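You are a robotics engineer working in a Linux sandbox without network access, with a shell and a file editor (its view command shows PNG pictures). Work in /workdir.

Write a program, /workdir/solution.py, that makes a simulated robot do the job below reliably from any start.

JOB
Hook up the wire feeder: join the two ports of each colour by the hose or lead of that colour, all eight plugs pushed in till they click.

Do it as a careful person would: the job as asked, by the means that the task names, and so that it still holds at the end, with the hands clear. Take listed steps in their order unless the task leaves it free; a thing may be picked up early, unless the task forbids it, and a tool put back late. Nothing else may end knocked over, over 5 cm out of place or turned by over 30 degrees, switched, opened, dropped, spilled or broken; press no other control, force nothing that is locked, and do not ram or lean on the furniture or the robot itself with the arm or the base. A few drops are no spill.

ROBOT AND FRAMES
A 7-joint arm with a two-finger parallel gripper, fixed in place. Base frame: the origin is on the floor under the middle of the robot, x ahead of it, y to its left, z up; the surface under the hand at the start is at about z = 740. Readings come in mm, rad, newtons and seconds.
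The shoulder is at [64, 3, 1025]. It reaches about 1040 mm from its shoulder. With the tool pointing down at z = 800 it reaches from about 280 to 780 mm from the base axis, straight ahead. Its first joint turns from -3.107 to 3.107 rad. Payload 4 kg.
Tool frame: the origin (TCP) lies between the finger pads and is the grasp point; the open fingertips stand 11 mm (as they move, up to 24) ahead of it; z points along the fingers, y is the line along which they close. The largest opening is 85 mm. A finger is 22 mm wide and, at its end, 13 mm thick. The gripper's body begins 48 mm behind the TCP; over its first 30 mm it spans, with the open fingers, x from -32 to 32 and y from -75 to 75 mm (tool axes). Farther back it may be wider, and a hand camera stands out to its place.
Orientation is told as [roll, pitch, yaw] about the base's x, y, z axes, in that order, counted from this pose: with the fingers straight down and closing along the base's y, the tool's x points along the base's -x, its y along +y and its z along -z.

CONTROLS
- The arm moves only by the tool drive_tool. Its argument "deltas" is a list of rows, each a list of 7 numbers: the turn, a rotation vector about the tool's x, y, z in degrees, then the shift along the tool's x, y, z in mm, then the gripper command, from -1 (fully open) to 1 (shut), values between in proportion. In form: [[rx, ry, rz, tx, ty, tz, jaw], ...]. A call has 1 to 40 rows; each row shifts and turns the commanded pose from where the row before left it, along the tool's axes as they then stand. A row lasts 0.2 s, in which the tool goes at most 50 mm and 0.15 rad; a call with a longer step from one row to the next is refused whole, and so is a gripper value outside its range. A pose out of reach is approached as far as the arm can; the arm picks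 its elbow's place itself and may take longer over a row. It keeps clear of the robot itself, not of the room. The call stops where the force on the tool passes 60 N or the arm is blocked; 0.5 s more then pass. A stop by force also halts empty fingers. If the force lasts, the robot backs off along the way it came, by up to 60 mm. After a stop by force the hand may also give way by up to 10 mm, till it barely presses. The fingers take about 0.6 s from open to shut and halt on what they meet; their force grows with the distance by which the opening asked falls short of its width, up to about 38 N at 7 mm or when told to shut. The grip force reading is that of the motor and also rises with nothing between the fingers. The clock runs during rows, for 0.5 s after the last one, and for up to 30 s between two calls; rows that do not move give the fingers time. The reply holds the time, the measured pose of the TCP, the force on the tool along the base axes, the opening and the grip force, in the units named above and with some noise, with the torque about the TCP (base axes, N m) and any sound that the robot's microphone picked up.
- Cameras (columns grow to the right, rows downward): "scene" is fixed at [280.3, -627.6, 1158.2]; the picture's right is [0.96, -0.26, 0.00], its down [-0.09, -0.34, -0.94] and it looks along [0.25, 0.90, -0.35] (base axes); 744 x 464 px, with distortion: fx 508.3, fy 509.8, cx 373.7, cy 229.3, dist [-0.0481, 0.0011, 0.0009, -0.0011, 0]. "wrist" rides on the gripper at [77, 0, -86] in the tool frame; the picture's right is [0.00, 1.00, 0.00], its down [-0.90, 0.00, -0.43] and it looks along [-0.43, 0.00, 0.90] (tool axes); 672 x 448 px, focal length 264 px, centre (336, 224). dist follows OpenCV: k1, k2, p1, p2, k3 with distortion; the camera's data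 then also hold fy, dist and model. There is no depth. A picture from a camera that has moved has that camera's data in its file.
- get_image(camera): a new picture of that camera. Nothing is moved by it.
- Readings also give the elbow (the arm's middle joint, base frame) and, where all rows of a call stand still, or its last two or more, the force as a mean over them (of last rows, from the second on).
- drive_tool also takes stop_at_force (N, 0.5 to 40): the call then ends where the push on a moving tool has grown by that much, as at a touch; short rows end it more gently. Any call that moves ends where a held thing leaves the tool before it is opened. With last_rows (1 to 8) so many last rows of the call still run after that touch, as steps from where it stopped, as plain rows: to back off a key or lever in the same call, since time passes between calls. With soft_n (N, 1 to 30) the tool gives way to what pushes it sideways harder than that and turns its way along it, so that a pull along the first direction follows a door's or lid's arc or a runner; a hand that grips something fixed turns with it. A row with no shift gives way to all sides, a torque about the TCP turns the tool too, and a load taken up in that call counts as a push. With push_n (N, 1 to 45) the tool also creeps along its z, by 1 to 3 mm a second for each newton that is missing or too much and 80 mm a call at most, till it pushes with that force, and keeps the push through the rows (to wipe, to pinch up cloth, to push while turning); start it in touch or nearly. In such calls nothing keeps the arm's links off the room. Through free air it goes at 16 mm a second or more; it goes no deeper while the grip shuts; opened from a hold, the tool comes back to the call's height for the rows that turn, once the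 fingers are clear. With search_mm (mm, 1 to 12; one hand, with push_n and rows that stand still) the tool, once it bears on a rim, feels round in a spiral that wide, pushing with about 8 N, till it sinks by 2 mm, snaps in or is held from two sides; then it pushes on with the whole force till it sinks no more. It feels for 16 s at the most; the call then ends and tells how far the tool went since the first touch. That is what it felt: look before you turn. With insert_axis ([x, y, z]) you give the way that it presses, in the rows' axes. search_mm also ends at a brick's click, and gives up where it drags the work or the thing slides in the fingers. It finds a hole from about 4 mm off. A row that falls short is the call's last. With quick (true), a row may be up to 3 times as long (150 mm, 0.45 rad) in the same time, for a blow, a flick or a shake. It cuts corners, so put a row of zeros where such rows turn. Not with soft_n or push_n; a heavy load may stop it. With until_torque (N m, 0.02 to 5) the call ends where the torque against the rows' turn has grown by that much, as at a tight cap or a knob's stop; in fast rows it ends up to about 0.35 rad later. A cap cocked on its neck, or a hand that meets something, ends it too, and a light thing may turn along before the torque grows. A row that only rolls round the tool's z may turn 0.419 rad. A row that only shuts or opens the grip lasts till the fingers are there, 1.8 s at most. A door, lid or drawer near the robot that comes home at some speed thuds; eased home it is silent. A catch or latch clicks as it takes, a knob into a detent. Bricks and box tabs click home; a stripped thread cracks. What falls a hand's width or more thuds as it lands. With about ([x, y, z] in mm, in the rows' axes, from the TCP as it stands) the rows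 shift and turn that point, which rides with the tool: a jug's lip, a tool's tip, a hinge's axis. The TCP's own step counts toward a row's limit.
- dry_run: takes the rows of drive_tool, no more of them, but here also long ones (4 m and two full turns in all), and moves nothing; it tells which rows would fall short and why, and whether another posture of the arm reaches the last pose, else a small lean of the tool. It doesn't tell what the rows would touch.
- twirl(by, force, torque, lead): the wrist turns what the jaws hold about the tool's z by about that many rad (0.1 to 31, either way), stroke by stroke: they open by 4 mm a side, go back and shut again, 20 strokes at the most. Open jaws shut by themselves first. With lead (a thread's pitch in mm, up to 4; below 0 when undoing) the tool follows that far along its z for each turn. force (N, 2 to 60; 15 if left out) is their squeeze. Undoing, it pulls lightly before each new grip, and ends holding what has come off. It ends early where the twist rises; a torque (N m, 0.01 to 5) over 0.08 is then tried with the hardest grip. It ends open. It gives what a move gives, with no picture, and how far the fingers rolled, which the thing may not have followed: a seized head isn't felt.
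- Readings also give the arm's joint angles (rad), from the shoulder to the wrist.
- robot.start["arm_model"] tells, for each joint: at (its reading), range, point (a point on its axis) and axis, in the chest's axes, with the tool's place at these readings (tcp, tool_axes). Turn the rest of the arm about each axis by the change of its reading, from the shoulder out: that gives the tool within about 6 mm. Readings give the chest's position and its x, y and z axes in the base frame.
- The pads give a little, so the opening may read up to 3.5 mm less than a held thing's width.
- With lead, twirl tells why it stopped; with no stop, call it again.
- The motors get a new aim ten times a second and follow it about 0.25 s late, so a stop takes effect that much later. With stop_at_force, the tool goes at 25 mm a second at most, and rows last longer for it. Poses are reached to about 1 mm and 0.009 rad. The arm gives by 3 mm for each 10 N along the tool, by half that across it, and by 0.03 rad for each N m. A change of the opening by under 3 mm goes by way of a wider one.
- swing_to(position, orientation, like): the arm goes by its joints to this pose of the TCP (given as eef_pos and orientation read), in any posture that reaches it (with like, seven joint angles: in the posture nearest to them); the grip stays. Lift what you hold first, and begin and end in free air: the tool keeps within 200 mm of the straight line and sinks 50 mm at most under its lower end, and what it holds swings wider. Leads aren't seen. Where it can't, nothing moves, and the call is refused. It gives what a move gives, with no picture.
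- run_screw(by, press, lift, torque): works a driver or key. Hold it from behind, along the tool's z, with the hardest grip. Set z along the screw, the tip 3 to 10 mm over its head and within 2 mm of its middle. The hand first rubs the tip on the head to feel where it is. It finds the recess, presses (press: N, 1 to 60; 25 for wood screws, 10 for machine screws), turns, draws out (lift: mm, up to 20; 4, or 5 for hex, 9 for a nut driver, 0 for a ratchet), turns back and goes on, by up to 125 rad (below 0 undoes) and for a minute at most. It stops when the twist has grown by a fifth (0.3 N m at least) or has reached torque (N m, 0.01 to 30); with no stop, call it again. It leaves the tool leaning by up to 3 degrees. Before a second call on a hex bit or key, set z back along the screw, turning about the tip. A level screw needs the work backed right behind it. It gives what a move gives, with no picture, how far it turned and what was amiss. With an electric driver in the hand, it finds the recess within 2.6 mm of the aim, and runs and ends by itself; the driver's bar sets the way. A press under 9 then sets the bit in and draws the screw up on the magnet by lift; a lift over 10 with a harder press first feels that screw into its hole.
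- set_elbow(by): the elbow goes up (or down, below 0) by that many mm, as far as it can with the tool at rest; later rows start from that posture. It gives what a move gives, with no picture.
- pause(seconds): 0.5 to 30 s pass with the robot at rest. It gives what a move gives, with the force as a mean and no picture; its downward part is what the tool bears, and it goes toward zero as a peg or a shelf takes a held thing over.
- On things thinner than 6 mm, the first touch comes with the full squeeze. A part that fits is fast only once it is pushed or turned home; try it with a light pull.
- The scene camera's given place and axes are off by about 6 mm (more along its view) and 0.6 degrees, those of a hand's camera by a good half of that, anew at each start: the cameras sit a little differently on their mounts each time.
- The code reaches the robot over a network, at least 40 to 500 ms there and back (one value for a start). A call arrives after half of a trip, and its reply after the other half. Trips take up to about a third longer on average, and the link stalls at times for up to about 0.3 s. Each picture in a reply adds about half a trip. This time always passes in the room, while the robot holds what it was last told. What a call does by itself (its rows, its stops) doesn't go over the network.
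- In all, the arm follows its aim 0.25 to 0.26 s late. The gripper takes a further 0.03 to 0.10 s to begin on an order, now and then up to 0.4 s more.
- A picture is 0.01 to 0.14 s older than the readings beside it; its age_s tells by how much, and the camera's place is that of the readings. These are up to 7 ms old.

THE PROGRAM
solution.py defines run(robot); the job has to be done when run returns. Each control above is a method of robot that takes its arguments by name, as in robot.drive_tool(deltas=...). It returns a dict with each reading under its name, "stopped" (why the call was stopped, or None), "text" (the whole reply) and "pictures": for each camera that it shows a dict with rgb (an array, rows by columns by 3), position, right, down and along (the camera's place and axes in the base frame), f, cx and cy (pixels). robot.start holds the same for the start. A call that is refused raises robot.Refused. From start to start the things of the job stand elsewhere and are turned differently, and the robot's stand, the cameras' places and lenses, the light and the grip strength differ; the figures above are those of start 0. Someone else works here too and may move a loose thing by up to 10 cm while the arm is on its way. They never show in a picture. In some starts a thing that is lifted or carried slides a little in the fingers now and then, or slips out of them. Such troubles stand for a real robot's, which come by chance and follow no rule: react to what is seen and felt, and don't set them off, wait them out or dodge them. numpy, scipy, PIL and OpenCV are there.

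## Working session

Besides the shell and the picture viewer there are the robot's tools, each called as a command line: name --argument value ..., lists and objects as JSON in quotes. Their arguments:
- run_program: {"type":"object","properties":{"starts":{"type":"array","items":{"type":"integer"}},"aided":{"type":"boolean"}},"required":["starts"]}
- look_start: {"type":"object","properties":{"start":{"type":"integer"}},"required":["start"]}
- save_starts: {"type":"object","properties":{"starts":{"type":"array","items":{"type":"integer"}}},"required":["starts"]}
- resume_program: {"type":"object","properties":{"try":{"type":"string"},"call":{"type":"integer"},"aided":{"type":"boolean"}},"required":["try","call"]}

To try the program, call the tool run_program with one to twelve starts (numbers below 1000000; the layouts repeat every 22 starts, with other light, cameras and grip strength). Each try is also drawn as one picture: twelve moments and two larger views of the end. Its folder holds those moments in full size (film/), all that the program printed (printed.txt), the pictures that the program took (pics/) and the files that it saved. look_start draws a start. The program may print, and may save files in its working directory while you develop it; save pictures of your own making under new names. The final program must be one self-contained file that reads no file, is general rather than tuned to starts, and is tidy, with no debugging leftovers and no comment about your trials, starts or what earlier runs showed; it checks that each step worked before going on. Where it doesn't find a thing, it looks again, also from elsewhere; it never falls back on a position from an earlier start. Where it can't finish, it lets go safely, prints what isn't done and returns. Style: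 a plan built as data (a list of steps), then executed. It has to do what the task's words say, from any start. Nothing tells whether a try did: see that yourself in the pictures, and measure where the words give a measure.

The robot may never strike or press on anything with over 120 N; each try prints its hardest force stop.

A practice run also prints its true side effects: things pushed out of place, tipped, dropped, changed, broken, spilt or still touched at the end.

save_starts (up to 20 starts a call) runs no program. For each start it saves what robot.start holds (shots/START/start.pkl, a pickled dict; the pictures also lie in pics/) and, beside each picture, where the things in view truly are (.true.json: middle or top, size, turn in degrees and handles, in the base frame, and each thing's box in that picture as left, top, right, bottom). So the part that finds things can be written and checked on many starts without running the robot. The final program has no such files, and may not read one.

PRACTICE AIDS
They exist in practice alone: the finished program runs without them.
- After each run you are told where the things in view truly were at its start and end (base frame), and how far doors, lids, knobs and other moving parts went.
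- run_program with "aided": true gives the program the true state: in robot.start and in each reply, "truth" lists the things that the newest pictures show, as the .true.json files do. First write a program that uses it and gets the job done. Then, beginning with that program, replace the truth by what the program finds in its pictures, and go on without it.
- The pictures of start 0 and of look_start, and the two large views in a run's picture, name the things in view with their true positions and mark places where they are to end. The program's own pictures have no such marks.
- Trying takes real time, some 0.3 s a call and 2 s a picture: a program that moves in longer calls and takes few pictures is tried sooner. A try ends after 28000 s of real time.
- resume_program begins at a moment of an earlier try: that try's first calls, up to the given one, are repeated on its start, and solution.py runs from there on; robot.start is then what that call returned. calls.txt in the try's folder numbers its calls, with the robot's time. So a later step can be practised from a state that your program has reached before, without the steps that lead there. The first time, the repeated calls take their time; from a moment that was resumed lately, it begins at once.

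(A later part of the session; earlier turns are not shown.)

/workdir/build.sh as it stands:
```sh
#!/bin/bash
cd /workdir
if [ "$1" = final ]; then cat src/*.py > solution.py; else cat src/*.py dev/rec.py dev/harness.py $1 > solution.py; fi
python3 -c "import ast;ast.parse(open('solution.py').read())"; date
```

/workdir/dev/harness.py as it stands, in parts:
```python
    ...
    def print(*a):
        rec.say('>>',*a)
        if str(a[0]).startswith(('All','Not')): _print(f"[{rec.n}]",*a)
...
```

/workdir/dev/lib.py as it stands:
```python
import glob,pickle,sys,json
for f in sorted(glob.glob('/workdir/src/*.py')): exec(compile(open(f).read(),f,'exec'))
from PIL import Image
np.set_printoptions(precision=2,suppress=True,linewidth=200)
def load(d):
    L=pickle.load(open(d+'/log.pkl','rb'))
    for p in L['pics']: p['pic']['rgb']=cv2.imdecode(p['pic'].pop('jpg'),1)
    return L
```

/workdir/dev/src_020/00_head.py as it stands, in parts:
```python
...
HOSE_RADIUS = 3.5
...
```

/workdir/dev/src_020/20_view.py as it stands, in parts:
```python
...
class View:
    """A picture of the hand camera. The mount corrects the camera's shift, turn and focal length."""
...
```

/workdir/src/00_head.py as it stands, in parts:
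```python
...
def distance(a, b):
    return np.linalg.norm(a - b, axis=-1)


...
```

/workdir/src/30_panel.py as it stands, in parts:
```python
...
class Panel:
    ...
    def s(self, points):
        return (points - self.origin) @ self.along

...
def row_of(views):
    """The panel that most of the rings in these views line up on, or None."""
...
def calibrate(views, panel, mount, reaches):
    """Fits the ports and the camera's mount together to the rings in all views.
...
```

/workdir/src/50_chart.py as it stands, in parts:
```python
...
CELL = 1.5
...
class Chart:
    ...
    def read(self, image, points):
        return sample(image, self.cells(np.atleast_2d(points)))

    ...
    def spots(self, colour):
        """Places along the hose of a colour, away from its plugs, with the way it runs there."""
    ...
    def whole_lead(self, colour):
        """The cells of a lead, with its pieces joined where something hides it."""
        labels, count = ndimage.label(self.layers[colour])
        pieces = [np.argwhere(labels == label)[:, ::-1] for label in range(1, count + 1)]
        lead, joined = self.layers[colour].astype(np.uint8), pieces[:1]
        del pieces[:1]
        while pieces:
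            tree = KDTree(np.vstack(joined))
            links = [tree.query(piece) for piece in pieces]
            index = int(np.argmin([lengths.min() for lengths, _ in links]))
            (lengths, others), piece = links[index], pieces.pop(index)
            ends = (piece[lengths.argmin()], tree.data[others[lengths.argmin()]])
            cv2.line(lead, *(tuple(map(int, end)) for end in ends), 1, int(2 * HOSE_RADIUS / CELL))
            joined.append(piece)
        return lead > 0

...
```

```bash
        """How far from the panel a lead lies."""
        return np.mean([self.panel.d(spot.at) for spot in self.chart.spots(colour)] or [0.0])

    # Moving a lead so that a plug of it can be taken.

    def loosenings(self, colour):
        def cost(plug):
            return self.port_for(plug)[1] + max(0.0, 3 * (distance(plug.at, self.arm.shoulder) - 750))

        plug = min(self.chart.plugs[colour], key=cost, default=None)
        return self.shifts(colour, plug) + (self.rakes(plug) if plug else [])

    def crowding(self, colour, place):
        """How bad a place is for a plug: near other leads, the bench's edge or the machines, or out of reach."""
        pose = on_bench(self.panel, place.at, self.arm.wound(place.at, place.yaw), TILTS[0], PLUG_OPENING)
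        cost = 4 * max(0.0, 25 - self.chart.gaps(colour, footprint(Grip(pose, PLUG_OPENING)))[0])
        cost += 3 * max(0.0, 75 - self.chart.read(self.chart.inland, place.at)[0])
        cost += 4 * max(0.0, 35 - self.panel.clearance(pose, PLUG_OPENING))
        return cost + 300 * (not self.arm.reaches(pose.shifted(2 * HOVER)))

    def curves(self, port):
        """The radii with which a lead may lie from its port, and their costs; the best first."""
        ends = {radius: self.resting_place(port, self.open_side(port.colour), LEAD_LENGTH[port.colour], radius)
                for radius in np.arange(80.0, 181.0, 20.0)}
        return sorted((self.move(self.crowding(port.colour, end), "plug_in", end.at).cost + 0.2 * abs(radius - 130), radius)
                      for radius, end in ends.items())

    def clearings(self, colour, end):
        """Places for the end of a loose lead, about parallel to the panel, and their costs; the best first."""
        parallel = self.panel.yaw + 90 * np.sign(wrap(end.yaw - self.panel.yaw))
        turn = wrap(parallel - end.yaw)
        yaw = end.yaw + turn - np.clip(turn, -15, 15)
        places = []
        for along, across in grid(np.arange(-60, 161, 20), np.arange(-120, 121, 15)):
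            place = Spot(end.at + along * heading(yaw) + across * heading(yaw + 90), yaw)
            if np.hypot(along, across) > 25:
                places.append((self.crowding(colour, place) + 0.2 * np.hypot(along, across) + max(0.0, -along), place))
        return sorted(places, key=lambda entry: entry[0])[:12]

    def shifts(self, colour, plug):
        """Moves that take a lead by its hose to a better place."""
        panel, seated = self.panel, self.panel.ports_of(colour, [True])
        spots = [spot for spot in self.chart.spots(colour) if self.chart.read(self.chart.inland, spot.at)[0] > 25]
        if not spots:
            return []
        if plug:
            end = Spot(plug.at, plug.yaw)
        elif seated:
            end = max(spots, key=lambda spot: distance(spot.at, seated[0].at))
        else:
            end = min(spots, key=lambda spot: distance(spot.at, self.arm.shoulder))
        places, moves = self.curves(seated[0]) if seated else self.clearings(colour, end), []
        for spot in spots:
            goals = [(cost, *(self.curved(seated[0], spot, plug, place) if seated else self.moved(spot, end, place)))
                     for cost, place in places]
            for grip in filter(None, (self.free_grip(colour, spot.at, spot.yaw + half, HOSE_OPENING) for half in (0, 180))):
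                for cost, at, turn in goals:
                    there = on_bench(panel, at, grip.pose.yaw + turn, grip.pose.tilt, HOSE_OPENING)
                    if distance(at, spot.at) > 20 and self.can_set_down(Grip(there, HOSE_OPENING), 5.0):
                        cost += LOOSEN_COST + distance(spot.at, end.at) + grip.width
                        moves.append(self.move(cost, "shift", spot.at, colour, spot, grip, there))
                        break
        return moves

    def curved(self, port, spot, plug, radius):
        """Where a spot of a lead goes, and how far it turns, to lie curved from its port with a radius."""
        length = chord = distance(spot.at, port.at) - SEATED_D
        onward = spot.at - port.at
        if plug:
            length = min(LEAD_LENGTH[port.colour] - distance(spot.at, plug.at), 1.3 * chord)
            onward = plug.at - spot.at if distance(spot.at, plug.at) < 150 else onward
        goal, away = self.resting_place(port, self.open_side(port.colour), length, radius), self.panel.yaw + 180
        yaw = spot.yaw + 180 * (heading(spot.yaw) @ onward < 0)
        return goal.at, wrap(goal.yaw - away) - wrap(yaw - away)

    @staticmethod
    def moved(spot, end, place):
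        """Where a spot of a lead goes, and how far it turns, for the lead's end to come to a place."""
        turn = place.yaw - end.yaw
        return place.at + Rotation.from_euler("z", turn, degrees=True).apply(spot.at - end.at), turn

    def rakes(self, plug):
        """Moves that draw a loose lead out from the panel with the shut fingers."""
        panel, moves = self.panel, []
        if panel.d(plug.at) > 60:
            return []
        for at, thickness in [(plug.at, 14.0)] + [(spot.at, 8.0) for spot in self.chart.spots(plug.colour)]:
            for spare in (6.0, 3.0, 0.0):
                behind = at_height(at + (thickness + spare + 11) * panel.inward, panel.bench_z + 4)
                grip = Grip(on_bench(panel, behind, panel.yaw, RAKE_TILT, 0.0), 0.0)
                if panel.d(at) < 70 and self.can_set_down(grip, 1.0):
                    cost = LOOSEN_COST + distance(at, plug.at) + 130 - 5 * spare
                    moves.append(self.move(cost, "rake", at, at, grip))
                    break
        return moves


E
cat > src/60_job.py <<'E'
# ----------------------------------------------------------------------------------- the job

# Where the hand camera stands to look: s, d, height over the bench, yaw from the panel's, tilt.
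PORT_VIEWS = ((-170, 190, 190, 0, 27), (-60, 170, 160, -35, 27), (-230, 150, 140, 35, 30), (-20, 120, 190, 0, 5),
              (-30, 160, 160, 35, 27), (200, 160, 160, -35, 27), (170, 130, 140, 0, 22))
BENCH_VIEWS = tuple((s, 200, 320, 0, -8) for s in (-340, -150, 40, 230))
OUTER_VIEWS = ((420, 170, 300, 20, -8), (130, 270, 300, 0, -15), (-250, 270, 300, 0, -15), (-520, 170, 300, -20, -8))
SEAT_VIEWS = tuple((s, 165, 200, 0, 17) for s in (-195, -60, 60, 195))
CAMERA_AT = np.array([77.0, 0.0, -86.0])

CARRY_HEIGHT = 65.0
DEEP_GRIP = 19.5
SNAG = 8.0
MOVES_PER_TRY = 5


class Job:
    """The steps of the job, and what the robot knows so far."""

    def __init__(self, robot):
        self.robot, self.arm = robot, Arm(robot)
        self.mount = np.zeros(7)
        self.panel = self.planner = self.held = None
        self.views, self.tried = [], []
        self.searches = 0

    # Looking and getting about.

    def look(self):
        return View(self.robot.get_image(camera="wrist")["pictures"]["wrist"], self.mount, self.arm.opening)

    def look_from(self, s, d, height, yaw, tilt):
        """Looks with the camera at that place before the panel, or as near to it as the arm reaches."""
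        pose = Pose(self.panel.place(s, d, self.panel.bench_z + height), self.panel.yaw + yaw, tilt)
        pose = pose.shifted(-pose.axes @ CAMERA_AT)
        while not self.arm.reaches(pose) and distance(pose.at, HOME[0].at) > 50:
            pose = pose.shifted(10 * unit(HOME[0].at - pose.at))
        self.travel(pose)
        return self.look()

    def look_along(self, stations):
        """Looks from a row of stations, beginning at its nearer end."""
        self.rise()
        self.arm.width = WIDE_OPEN
        return [self.look_from(*station) for station in sorted(stations, reverse=bool(self.panel.s(self.arm.at) > 0))]

    def travel(self, goal):
        """Takes the empty hand to a pose, over the leads and clear of the machines."""
        panel, arm = self.panel, self.arm
        start = arm.pose
        lowest = min(start.at[2], goal.at[2])
        if lowest > panel.bench_z + 70 and all(panel.clearance(start.towards(goal, share), arm.width) > 12
                                               for share in np.linspace(0, 1, 12)):
            return arm.go(goal)
        way = []
        for pose in (start, goal):
            over = pose._replace(at=at_height(pose.at, max(pose.at[2], panel.bench_z + 130)))
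            out = over.shifted(-max(0.0, 120 - panel.d(over.at)) * panel.inward)
            while not arm.reaches(out._replace(yaw=arm.wound(out.at, out.yaw))) and distance(out.at, HOME[0].at) > 250:
                out = out.shifted(10 * unit((HOME[0].at - out.at) * [1, 1, 0]))
            way.append((over if arm.reaches(over) else out, out))
        return arm.go(way[0][0], way[0][1], way[1][1], way[1][0], goal)

    def rise(self):
        """Lifts the hand straight out of what is on the bench, and away from the panel."""
        arm, panel = self.arm, self.panel
        if arm.at[2] < panel.bench_z + 125 or panel.d(arm.at) < 80:
            up = arm.pose._replace(at=at_height(arm.at, max(arm.at[2], panel.bench_z + 100)))
            out = up.shifted(35 * UP - max(0.0, 100 - panel.d(up.at)) * panel.inward)
            arm.move(up, step=25)
            arm.move(out)

    def survey(self):
        """Charts the bench anew, unless nothing has been touched since the last time."""
        if self.planner is None:
            if not self.arm.turned_over:
                self.park()
                self.turn_wrist_over()
            self.views = []
            self.chart_from(BENCH_VIEWS)
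        return self.planner

    def chart_from(self, stations):
        self.views += self.look_along(stations)
        for port in self.panel.ports:
            if port.taken and not shows_plug(self.views, self.panel, port):
                print("A %s plug has come out of its port." % port.colour)
                port.taken = False
        self.planner = Planner(self.arm, Chart(self.panel, self.views), self.tried)

    # Gripping and carrying.

    def come_down(self, grip):
        """Lowers the fingers to a grip till they touch. Gives how far above the bench they stopped."""
        arm, pose = self.arm, grip.pose
        self.planner = None
        arm.go(pose.shifted(32 * UP), step=25)
        arm.settle(pose.shifted(32 * UP))
        if arm.move(pose.shifted(9 * UP), step=5, guard=4):
            arm.move(pose.shifted(-6 * UP), step=1.5, guard=2.5)
        return arm.at[2] - pose.at[2]

    def close(self):
        """Shuts the fingers on the bench, with room under them for their swing."""
        arm = self.arm
        swing = fingertip(0.0) - fingertip(arm.width)
        if swing > 1.0:
            arm.go(arm.pose.shifted(-swing * arm.axes[:, 2]))
        arm.grip(0.0)

    def measure(self, plug):
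        """Looks at a loose plug from one side and then from above. Gives it, and a grip on it."""
        arm, planner = self.arm, self.planner
        grip = planner.plug_grip(plug)[0]
        sides = [grip.pose.shifted(HOVER + 40 * UP + side * 70 * heading(plug.yaw + 90)) for side in (-1, 1)]
        arm.width = grip.width
        self.travel(max(sides, key=lambda pose: (self.panel.clearance(pose, grip.width) > 10,
                                                 -distance(pose.at, arm.shoulder))))
        views, spread, lying = [], np.array([8.0, 8.0, 4.0, 12.0, 8.0]), planner.chart.z
        for least in (0.5, 0.6):
            if views:
                arm.go(grip.pose.shifted(HOVER))
            views.append(self.look())
            guess = plug._replace(at=at_height(plug.at, lying), pitch=0.0)
            plug, share = fit_plug(views, guess, spread, [0, 0, plug.at[2] - lying, 0, plug.pitch])
            grip = planner.plug_grip(plug._replace(at=at_height(plug.at, max(plug.at[2], lying))))[0]
            if share < least or not grip or not planner.winds_true(plug):
                raise Trouble("the %s plug does not lie as it was charted" % plug.colour)
            arm.width = grip.width
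        if plug.at[2] < lying + 1.5 and abs(plug.pitch) < 3.5:
            plug = plug._replace(at=at_height(plug.at, lying), pitch=0.0)
        return plug, grip

    def hold(self, plug):
        """Shuts the fingers on a plug and lifts it off the bench."""
        arm = self.arm
        self.close()
        self.held = Plug(plug.colour, (plug.at - arm.at) @ arm.axes * [1, 0, 1], 0.0, plug.pitch - arm.tilt)
        if abs(arm.opening - 2 * BARREL_RADIUS) > 2.0:
            raise Trouble("the fingers do not hold the %s plug by its barrel" % plug.colour)
        self.carry(arm.pose.shifted(12 * UP))

    def take(self, plug):
        """Picks up a plug. If another hose keeps the fingers from going deep, it is set down and gripped anew."""
        arm, planner = self.arm, self.planner
        plug, grip = self.measure(plug)
        if self.come_down(grip) > 9 + plug.at[2] - planner.chart.z:
            raise Trouble("something is under the fingers beside the %s plug" % plug.colour)
        self.hold(plug)
        if self.held.at[2] > DEEP_GRIP:
            by = planner.bare_place(plug.colour, grip)
            if by is None:
                raise Trouble("there is no room to set down the %s plug" % plug.colour)
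            there = arm.pose.shifted(by)
            self.carry(there, there.shifted((planner.chart.z - self.in_hand().at[2]) * UP))
            plug = self.in_hand()._replace(pitch=0.0)
            arm.grip(2 * BARREL_RADIUS + 4)
            arm.move(arm.pose.shifted(-14 * UP), step=1.5, guard=2.5)
            self.hold(plug)

    def in_hand(self):
        """The held plug in the base frame. It is kept in the tool's axes, with its pitch less the tool's tilt."""
        arm, held = self.arm, self.held
        return Plug(held.colour, arm.at + arm.axes @ held.at, arm.yaw, held.pitch + arm.tilt)

    def check_grip(self):
        """Looks at how the plug sits in the fingers now, for it may have slid."""
        arm, view, guess = self.arm, self.look(), self.in_hand()
        spread = np.array([4.0, 0.5, 1.5, 1.5, 12.0])
        fits = [fit_plug([view], guess, spread)]
        if fits[0][1] < 0.8:
            fits += [fit_plug([view], guess, spread, [x, 0, 0, 0, pitch]) for x in (-5, 5) for pitch in (-20, 0, 20)]
        plug, share = max(fits, key=lambda fit: fit[1])
        if share < 0.55 or abs(arm.opening - 2 * BARREL_RADIUS) > 2.0:
            raise Trouble("the %s plug does not sit well in the fingers" % guess.colour)
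        self.held = Plug(plug.colour, (plug.at - arm.at) @ arm.axes * [1, 0, 1], 0.0, plug.pitch - arm.tilt)

    def holding(self, at, yaw):
        """The pose that has the held plug at a place, as level as the hand may lean."""
        pose = Pose(at, yaw, float(np.clip(-self.held.pitch, 2.0, 36.0)))
        return pose.shifted(-pose.axes @ self.held.at)

    def carry(self, *way):
        self.arm.go(*way, step=5.0, turn=3.0, guard=SNAG)

    def let_go(self):
        """Sets down whatever the fingers hold, opens them and lifts them clear."""
        arm, panel = self.arm, self.panel
        self.held = self.planner = None
        if panel is None:
            return
        if arm.width == 0.0 and arm.opening > 2.5:
            if arm.at[2] > panel.bench_z + 45 and panel.d(arm.at) < 90:
                arm.move(arm.pose.shifted((panel.d(arm.at) - 90) * panel.inward), step=5, guard=SNAG)
            arm.move(arm.pose._replace(at=at_height(arm.at, panel.bench_z + 20)), step=4, guard=3)
            arm.grip(PLUG_OPENING)
        self.rise()

    # The moves.

    def ease(self):
        """Gives way to the force on the hand, by as much as the arm is sprung."""
        if np.linalg.norm(self.arm.force) > 5:
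            self.arm.move(self.arm.pose.shifted(0.12 * self.arm.force))

    def push_home(self, port):
        """Pushes the held plug into a port. Tells whether it has latched."""
        arm, inward = self.arm, self.panel.inward
        seat = self.holding(port.at - SEATED_D * inward, self.panel.yaw)
        if abs(self.held.pitch + seat.tilt) > 6:
            raise Trouble("the %s plug is askew in the fingers" % port.colour)

        def short():
            return (seat.at - arm.at) @ inward

        if short() > 20:
            self.carry(seat.shifted(-25 * inward))
            arm.settle(seat.shifted(-25 * inward))
        arm.move(seat.shifted(5 * inward), step=2.0, guard=6)
        if not arm.clicked and short() > 10:
            arm.note(self.robot.drive_tool(deltas=arm.still(3), push_n=20, search_mm=4,
                                           insert_axis=(inward @ arm.axes).tolist()))
        if not arm.clicked and short() < 10:
            arm.move(arm.pose.shifted(14 * inward), step=1.5, guard=22)
        if arm.clicked and short() < 4:
            return True
        self.ease()
        if short() < 4 and not arm.move(arm.pose.shifted(-5 * inward), step=0.8, guard=7):
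            return True
        arm.move(arm.pose.shifted((short() - 34) * inward), step=4, guard=15)
        return False

    def insert(self, port):
        """Latches the held plug in a port, and lets go of it."""
        for _ in range(3):
            self.check_grip()
            if self.push_home(port):
                break
        else:
            raise Trouble("the %s plug does not go in" % port.colour)
        port.taken, self.held = True, None
        self.ease()
        self.arm.grip(PLUG_OPENING)
        self.rise()

    def plug_in(self, plug, port):
        """Takes a plug to a port. It is turned late, so that the other end of its lead is not swung far out."""
        arm, panel = self.arm, self.panel
        self.take(plug)
        over = panel.place(panel.s(port.at), 75, panel.bench_z + CARRY_HEIGHT)
        self.carry(self.holding(at_height(self.in_hand().at, over[2]), arm.yaw),
                   self.holding(over - 10 * panel.inward, panel.yaw + np.clip(arm.yaw - panel.yaw, -65, 65)),
                   self.holding(over + 10 * panel.inward, panel.yaw),
                   self.holding(port.at - 55 * panel.inward, panel.yaw))
        self.insert(port)

    def shift(self, colour, spot, grip, there):
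        """Takes a hose between the fingers, carries it to another place and lays it down."""
        arm, panel = self.arm, self.panel
        lift = (35.0 if self.planner.chart.plugs[colour] else 95.0) * UP
        arm.width = grip.width
        self.travel(grip.pose.shifted(HOVER))
        spots = Chart(panel, [self.look()]).spots(colour)
        near = min(spots, key=lambda other: distance(other.at, spot.at), default=None)
        if near is None or distance(near.at, spot.at) > 25:
            raise Trouble("the %s hose does not lie as it was charted" % colour)
        across = heading(grip.pose.yaw + 90)
        self.come_down(grip._replace(pose=grip.pose.shifted((near.at - spot.at) @ across * across)))
        self.close()
        if not 2.5 < arm.opening < 10:
            raise Trouble("the fingers do not hold the %s hose" % colour)
        seated = panel.ports_of(colour, [True])
        slack = 0.2 * lift[2] * unit((seated[0].at - arm.at) * [1, 1, 0]) if seated else 0.0
        self.carry(arm.pose.shifted(lift + slack), there.shifted(lift), there.shifted(12 * UP))
        self.let_go()

    def rake(self, at, grip):
        """Puts the shut fingers behind a lead and draws it out from the panel."""
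        arm, panel = self.arm, self.panel
        arm.width = grip.width
        self.travel(grip.pose.shifted(HOVER - 15 * panel.inward))
        if self.come_down(grip) > 5:
            raise Trouble("the fingers have no room behind the lead")
        start = arm.pose.shifted(1.2 * UP)
        self.carry(start, start.shifted(-max(50.0, 95 - panel.d(at)) * panel.inward))
        arm.go(arm.pose.shifted(12 * panel.inward + 10 * UP))
        self.rise()

    def make(self, move):
        self.tried.append(move)
        getattr(self, move.action)(*move.arguments)

    # The steps.

    def turn_wrist_over(self):
        self.arm.swing(*STRAIGHT_WRIST)
        self.arm.swing(*HOME)

    def find_ports(self):
        """Finds the row of ports from afar, then measures it and the camera's mount from near by."""
        views, panel, aside = [], None, 25.0 * self.searches * (-1) ** self.searches
        self.mount, self.searches = np.zeros(7), self.searches + 1
        for azimuth in (25, -15, 65, -55, 105):
            self.arm.go(Pose(at_height(460 * heading(azimuth), BENCH_Z + 270), azimuth - 5.0, 20.0))
            views.append(self.look())
            panel = row_of(views)
            if panel and len(panel.ports) >= 6:
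                break
        if not panel:
            raise Trouble("the ports are not in sight")
        self.panel, mount = panel, self.mount
        views += [self.look_from(s + aside, *rest) for s, *rest in PORT_VIEWS]
        for reaches in ((9.0, 5.0), (7.0, 4.0, 2.5)):
            panel, mount, misfit = calibrate(views, row_of(views), mount, reaches)
        if sorted(port.colour for port in panel.ports) != sorted(2 * COLOURS) or misfit > 0.6:
            raise Trouble("two ports of each colour are not clear in the pictures")
        self.panel, self.mount = panel, mount

    def lead_order(self):
        """Leads with ports between those of another come first; otherwise those that lie nearer to the panel."""
        def rank(colour):
            first, last = (self.panel.ports.index(port) for port in self.panel.ports_of(colour))
            return last - first, self.survey().depth_of(colour)

        return sorted(COLOURS, key=rank)

    def clear_of_panel(self, colour):
        """Draws a lead out from the panel if it has to be, while no plugs stand in the way."""
        for _ in range(MOVES_PER_TRY):
            planner = self.survey()
            plugs = planner.chart.plugs[colour]
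            if not plugs or any(any(planner.grips(plug.at, plug.yaw, PLUG_OPENING)) for plug in plugs):
                return
            move = planner.next_move(colour)
            if not move:
                return
            self.make(move)

    def connect(self, colour, count):
        """Sees to it that so many plugs of a lead are in their ports."""
        for _ in range(MOVES_PER_TRY):
            if len(self.panel.ports_of(colour, [True])) >= count:
                return
            move = self.survey().next_move(colour)
            if not move:
                self.chart_from(OUTER_VIEWS)
                move = self.planner.next_move(colour)
            if not move:
                raise Trouble("there is no place to take hold of the %s lead" % colour)
            self.make(move)
        if len(self.panel.ports_of(colour, [True])) < count:
            raise Trouble("the %s lead does not come to lie where its plug can be gripped" % colour)

    def inspect(self):
        """Looks whether each plug is still fully in, and pushes it home again if it stands proud."""
        panel, views = self.panel, self.look_along(SEAT_VIEWS)
        for port in panel.ports:
            if port.taken:
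                seat, spread = seated_plug(panel, port), np.array([10.0, 0.7, 0.7, 2.0, 2.0])
                fits = [fit_plug([nearest_view(views, seat.at)], seat, spread, [x, 0, 0, 0, 0]) for x in (0, -6, -12)]
                plug, share = max(fits, key=lambda fit: fit[1])
                print("seat", port.colour, shows_plug(views, panel, port), [(round(panel.d(f[0].at) - SEATED_D, 1), round(f[1], 2)) for f in fits])
                port.taken = shows_plug(views, panel, port)

    def park(self):
        self.rise()
        self.travel(HOME[0])


E
cat > src/70_plan.py <<'E'
# ---------------------------------------------------------------------------------- the plan

Step = namedtuple("Step", "action arguments tries", defaults=((), 4))
ROUNDS = 3

OPENING = [Step(Job.turn_wrist_over), Step(Job.find_ports)]


def plan(order):
    return ([Step(Job.clear_of_panel, (colour,), 2) for colour in order]
            + [Step(Job.connect, (colour, count)) for colour in order for count in (1, 2)]
            + [Step(Job.inspect)])


def execute(job, steps):
    """Does the steps in their order, each with a few tries. Tells whether they all worked out."""
    done = True
    for step in steps:
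        for _ in range(step.tries):
            try:
                step.action(job, *step.arguments)
                break
            except (Trouble, job.robot.Refused) as trouble:
                print("%s: %s" % (step.action.__name__, trouble))
                job.let_go()
        else:
            done = False
    return done


def run(robot):
    job = Job(robot)
    if not execute(job, OPENING):
        print("Not done: the ports were not found, and no lead is hooked up.")
        return
    steps = plan(job.lead_order())
    for _ in range(ROUNDS):
        execute(job, steps)
        empty = [port.colour for port in job.panel.ports if not port.taken]
        if not empty:
            break
    execute(job, [Step(Job.park)])
    print("Not done: no plug in these ports: %s." % ", ".join(empty) if empty else "All eight plugs are in.")
E
python3 - <<'E'
def sub(f,a,b):
    s=open(f).read(); assert s.count(a)==1,(f,a,s.count(a)); open(f,'w').write(s.replace(a,b))
sub('/workdir/src/30_panel.py','''def row_of(rings):
    """The panel that most of these sightings line up on, or None."""
    groups = []
    for ring in rings:
''','''def row_of(views):
    """The panel that most of the rings in these views line up on, or None."""
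    groups = []
    for ring in (ring for view in views for ring in find_rings(view)):
''')
sub('/workdir/src/10_arm.py','''    @property
    def jaw(self):''','''    @property
    def clicked(self):
        return bool(self.reply.get("heard"))

    @property
    def jaw(self):''')
sub('/workdir/src/10_arm.py','''            raise Trouble("the arm stopped on its way: %s" % (self.reply["stopped"] or "it fell short"))''','''            raise Trouble("the arm was stopped on its way" if self.reply["stopped"] else "the arm fell short")''')
s=open('/workdir/dev/harness.py').read()
s=s.replace("if 'is in' not in str(a[0]): _print(f\"[{rec.n}]\",*a)","if str(a[0]).startswith(('All','Not')): _print(f\"[{rec.n}]\",*a)")
s=s.replace("r=s.chart","r=s.planner.chart").replace("_sd(s,g.at),round(g.yaw-s.panel.yaw)","_sd(s,g.pose.at),round(g.pose.yaw-s.panel.yaw),g.width").replace("_sd(s,p.at)))\n    _fit","_sd(s,p.pose.at)))\n    _fit")
s=s.replace("wrapm('take',after=","wrapm('measure',after=lambda s,r,p:(_sd(s,r[0].at),round(r[0].pitch),'tilt',r[1].pose.tilt,'w',r[1].width,'perch',s.planner.plug_grip(r[0])[1]))\n    wrapm('hold',after=")
open('/workdir/dev/harness.py','w').write(s)
E
cat > dev/t5.py <<'E'
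# offline: planner on logged charts
exec(open('dev/lib.py').read())
import time
class R: start=pickle.load(open('shots/0/start.pkl','rb'))
arm=Arm(R)
def charts(d):
    L=load(d); P=Panel(L['yaw'],[Port(c,a) for c,a in L['ports']])
    def get(i):
        n,tk,k=L['charts'][i]
        for p,t in zip(P.ports,tk): p.taken=t
        return P,[View(p['pic'],L['mount'],p['reading']['opening']) for p in L['pics'][n-k:n]]
    return L,get
def sd(P,at): return (round(float(P.s(at))),round(float(P.d(at))))
def show(P,m):
    if not m: return None
    x=''
    if m.action=='shift': c,sp,g,t=m.arguments; x=(round(g.pose.yaw-P.yaw),g.pose.tilt,g.width,sd(P,t.at),round(t.yaw-P.yaw))
    if m.action=='plug_in': g,pe=pl.plug_grip(m.arguments[0]); x=(g.pose.tilt,g.width,pe,pe and pl.bare_place(m.arguments[0].colour,g))
    return round(m.cost),m.action,sd(P,m.at),x
if __name__=='__main__':
  for a in sys.argv[1:]:
    d,i=a.split(':'); L,get=charts('runs/'+d); P,V=get(int(i)); pl=Planner(arm,Chart(P,V),[])
    print(a,[int(shows_plug(V,P,p)) for p in P.ports],[int(p.taken) for p in P.ports])
    for c in COLOURS:
        if P.ports_of(c,[False]): t=time.time(); m=pl.next_move(c); print('  ',c,show(P,m),round(time.time()-t,1))
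E
python3 dev/t5.py 020_start0:0 020_start0:4 020_start0:6 020_start7:0 020_start7:5 020_start7:6 020_start7:21 020_start12:0 020_start21:0 020_start1:0
```

```text
020_start0:0 [0, 0, 0, 0, 0, 0, 0, 0] [0, 0, 0, 0, 0, 0, 0, 0]
   red (23, 'plug_in', (-47, 64), (12.0, 58.0, False, False)) 0.1
   green (0, 'plug_in', (-4, 167), (12.0, 28.0, False, False)) 0.1
   blue (120, 'plug_in', (114, 119), (12.0, 28.0, True, array([  8., -16.,   0.]))) 0.1
   yellow (0, 'plug_in', (10, 237), (12.0, 28.0, False, False)) 0.1
020_start0:4 [0, 0, 0, 0, 0, 1, 0, 0] [0, 0, 0, 0, 0, 1, 0, 0]
   red (120, 'plug_in', (319, 120), (12.0, 28.0, True, array([24., -8.,  0.]))) 0.1
   green (0, 'plug_in', (-4, 168), (12.0, 28.0, False, False)) 0.1
   blue (120, 'plug_in', (111, 118), (12.0, 28.0, True, array([-24., -16.,   0.]))) 0.1
   yellow (0, 'plug_in', (10, 237), (12.0, 28.0, False, False)) 0.1
020_start0:6 [0, 0, 0, 0, 0, 1, 0, 0] [0, 0, 0, 0, 0, 1, 0, 0]
   red (120, 'plug_in', (299, 186), (12.0, 28.0, True, array([24., -8.,  0.]))) 0.1
   green (0, 'plug_in', (-5, 167), (12.0, 28.0, False, False)) 0.1
   blue (0, 'plug_in', (92, 164), (12.0, 28.0, False, False)) 0.1
   yellow (0, 'plug_in', (10, 237), (12.0, 28.0, False, False)) 0.1
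020_start7:0 [0, 0, 0, 0, 0, 0, 0, 0] [0, 0, 0, 0, 0, 0, 0, 0]
   red (0, 'plug_in', (95, 63), (12.0, 58.0, False, False)) 0.1
   green (176, 'plug_in', (-408, 83), (12.0, 28.0, False, False)) 0.1
   blue (0, 'plug_in', (-11, 197), (12.0, 28.0, False, False)) 0.1
   yellow (0, 'plug_in', (-58, 119), (12.0, 28.0, False, False)) 0.1
020_start7:5 [0, 0, 0, 0, 0, 0, 0, 0] [0, 0, 0, 0, 0, 0, 0, 0]
   red (541, 'shift', (294, 79), (43, 12.0, 22.0, (137, 111), 76)) 0.6
   green (176, 'plug_in', (-407, 83), (12.0, 28.0, False, False)) 0.1
   blue (0, 'plug_in', (-13, 197), (12.0, 28.0, False, False)) 0.1
   yellow (0, 'plug_in', (-58, 119), (12.0, 28.0, False, False)) 0.1
020_start7:6 [0, 0, 0, 0, 0, 1, 0, 0] [0, 0, 0, 0, 0, 1, 0, 0]
   red (688, 'shift', (93, 30), (-18, 22.0, 52.0, (91, 65), -10)) 0.7
   green (176, 'plug_in', (-408, 82), (12.0, 28.0, False, False)) 0.1
   blue (0, 'plug_in', (-11, 195), (12.0, 28.0, False, False)) 0.1
   yellow (0, 'plug_in', (-58, 118), (12.0, 28.0, False, False)) 0.1
020_start7:21 [1, 1, 1, 1, 1, 0, 0, 1] [1, 1, 1, 1, 1, 1, 0, 1]
   red (575, 'shift', (177, 46), (70, 12.0, 52.0, (117, 121), 137)) 0.8
020_start12:0 [0, 0, 0, 0, 0, 0, 0, 0] [0, 0, 0, 0, 0, 0, 0, 0]
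   red (110, 'plug_in', (284, 88), (12.0, 28.0, False, False)) 0.1
   green (20, 'plug_in', (45, 166), (12.0, 28.0, False, False)) 0.1
   blue (662, 'rake', (237, 34), '') 1.2
   yellow (0, 'plug_in', (-104, 113), (12.0, 28.0, False, False)) 0.1
020_start21:0 [0, 0, 0, 0, 0, 0, 0, 0] [0, 0, 0, 0, 0, 0, 0, 0]
   red (0, 'plug_in', (73, 55), (12.0, 58.0, False, False)) 0.1
   green (0, 'plug_in', (-39, 66), (12.0, 28.0, False, False)) 0.1
   blue (0, 'plug_in', (-5, 165), (12.0, 28.0, False, False)) 0.1
   yellow (0, 'plug_in', (-64, 226), (12.0, 28.0, False, False)) 0.1
020_start1:0 [0, 0, 0, 0, 0, 0, 0, 0] [0, 0, 0, 0, 0, 0, 0, 0]
   red (18, 'plug_in', (-41, 170), (12.0, 28.0, False, False)) 0.1
   green (0, 'plug_in', (-85, 98), (12.0, 28.0, False, False)) 0.1
   blue (0, 'plug_in', (-23, 240), (12.0, 28.0, False, False)) 0.1
   yellow (172, 'plug_in', (-482, 60), (12.0, 28.0, False, False)) 0.1
```

```bash
cd /workdir && cat > dev/ed.py <<'E'
def sub(f,a,b):
    f='/workdir/'+f; s=open(f).read(); assert s.count(a)==1,(f,a,s.count(a)); open(f,'w').write(s.replace(a,b))
H,A,V,P,G,C,N,J,L=['src/'+n+'.py' for n in '00_head 10_arm 20_view 30_panel 40_plug 50_chart 55_planner 60_job 70_plan'.split()]
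E
python3 - <<'E'
exec(open('dev/ed.py').read())
sub(C,'''            ends = (piece[lengths.argmin()], tree.data[others[lengths.argmin()]])
            cv2.line(lead, *(tuple(map(int, end)) for end in ends), 1, int(2 * HOSE_RADIUS / CELL))
''','''            if CELL * lengths.min() < 130:
                ends = (piece[lengths.argmin()], tree.data[others[lengths.argmin()]])
                cv2.line(lead, *(tuple(map(int, end)) for end in ends), 1, int(2 * HOSE_RADIUS / CELL))
''')
sub(N,'''        spots = [spot for spot in self.chart.spots(colour) if self.chart.read(self.chart.inland, spot.at)[0] > 25]
''','''        spots = [spot for spot in self.chart.spots(colour) if self.chart.read(self.chart.inland, spot.at)[0] > 25
                 and all(distance(spot.at, port.at) > 85 for port in seated)]
''')
E
cat > dev/t6.py <<'E'
exec(open('dev/lib.py').read())
for d in sys.argv[1:]:
    L=load('runs/'+d); V=[View(p['pic'],np.zeros(7),p['reading']['opening']) for p in L['pics'][:8]]; m=np.zeros(7)
    for r in ((9.0, 5.0), (7.0, 4.0, 2.5)): P,m,e=calibrate(V,row_of(V),m,r)
    print(d,len(P.ports),P.origin,round(P.yaw,2),m,round(e,2),[round(P.s(p.at),1).item() for p in P.ports])
E
python3 dev/t6.py 020_start2 020_start21; python3 dev/t5.py 020_start0:0 | grep blue; ./build.sh
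```

```text
020_start2 8 [651.48 198.27   0.  ] -0.05 [ 0.82 -3.64 -3.95  0.03  0.1   0.37  0.36] 0.15 [-238.6, -158.8, -85.8, -27.7, 30.3, 88.3, 166.3, 226.1]
020_start21 8 [532.42 318.11   0.  ] 44.99 [ 1.43 -1.06  3.55 -0.06  0.33 -0.44  0.1 ] 0.16 [-238.8, -158.8, -85.6, -27.6, 30.3, 88.3, 166.1, 226.1]
   blue (0, 'plug_in', (114, 119), (12.0, 28.0, False, False)) 0.1
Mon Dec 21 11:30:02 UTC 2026
```

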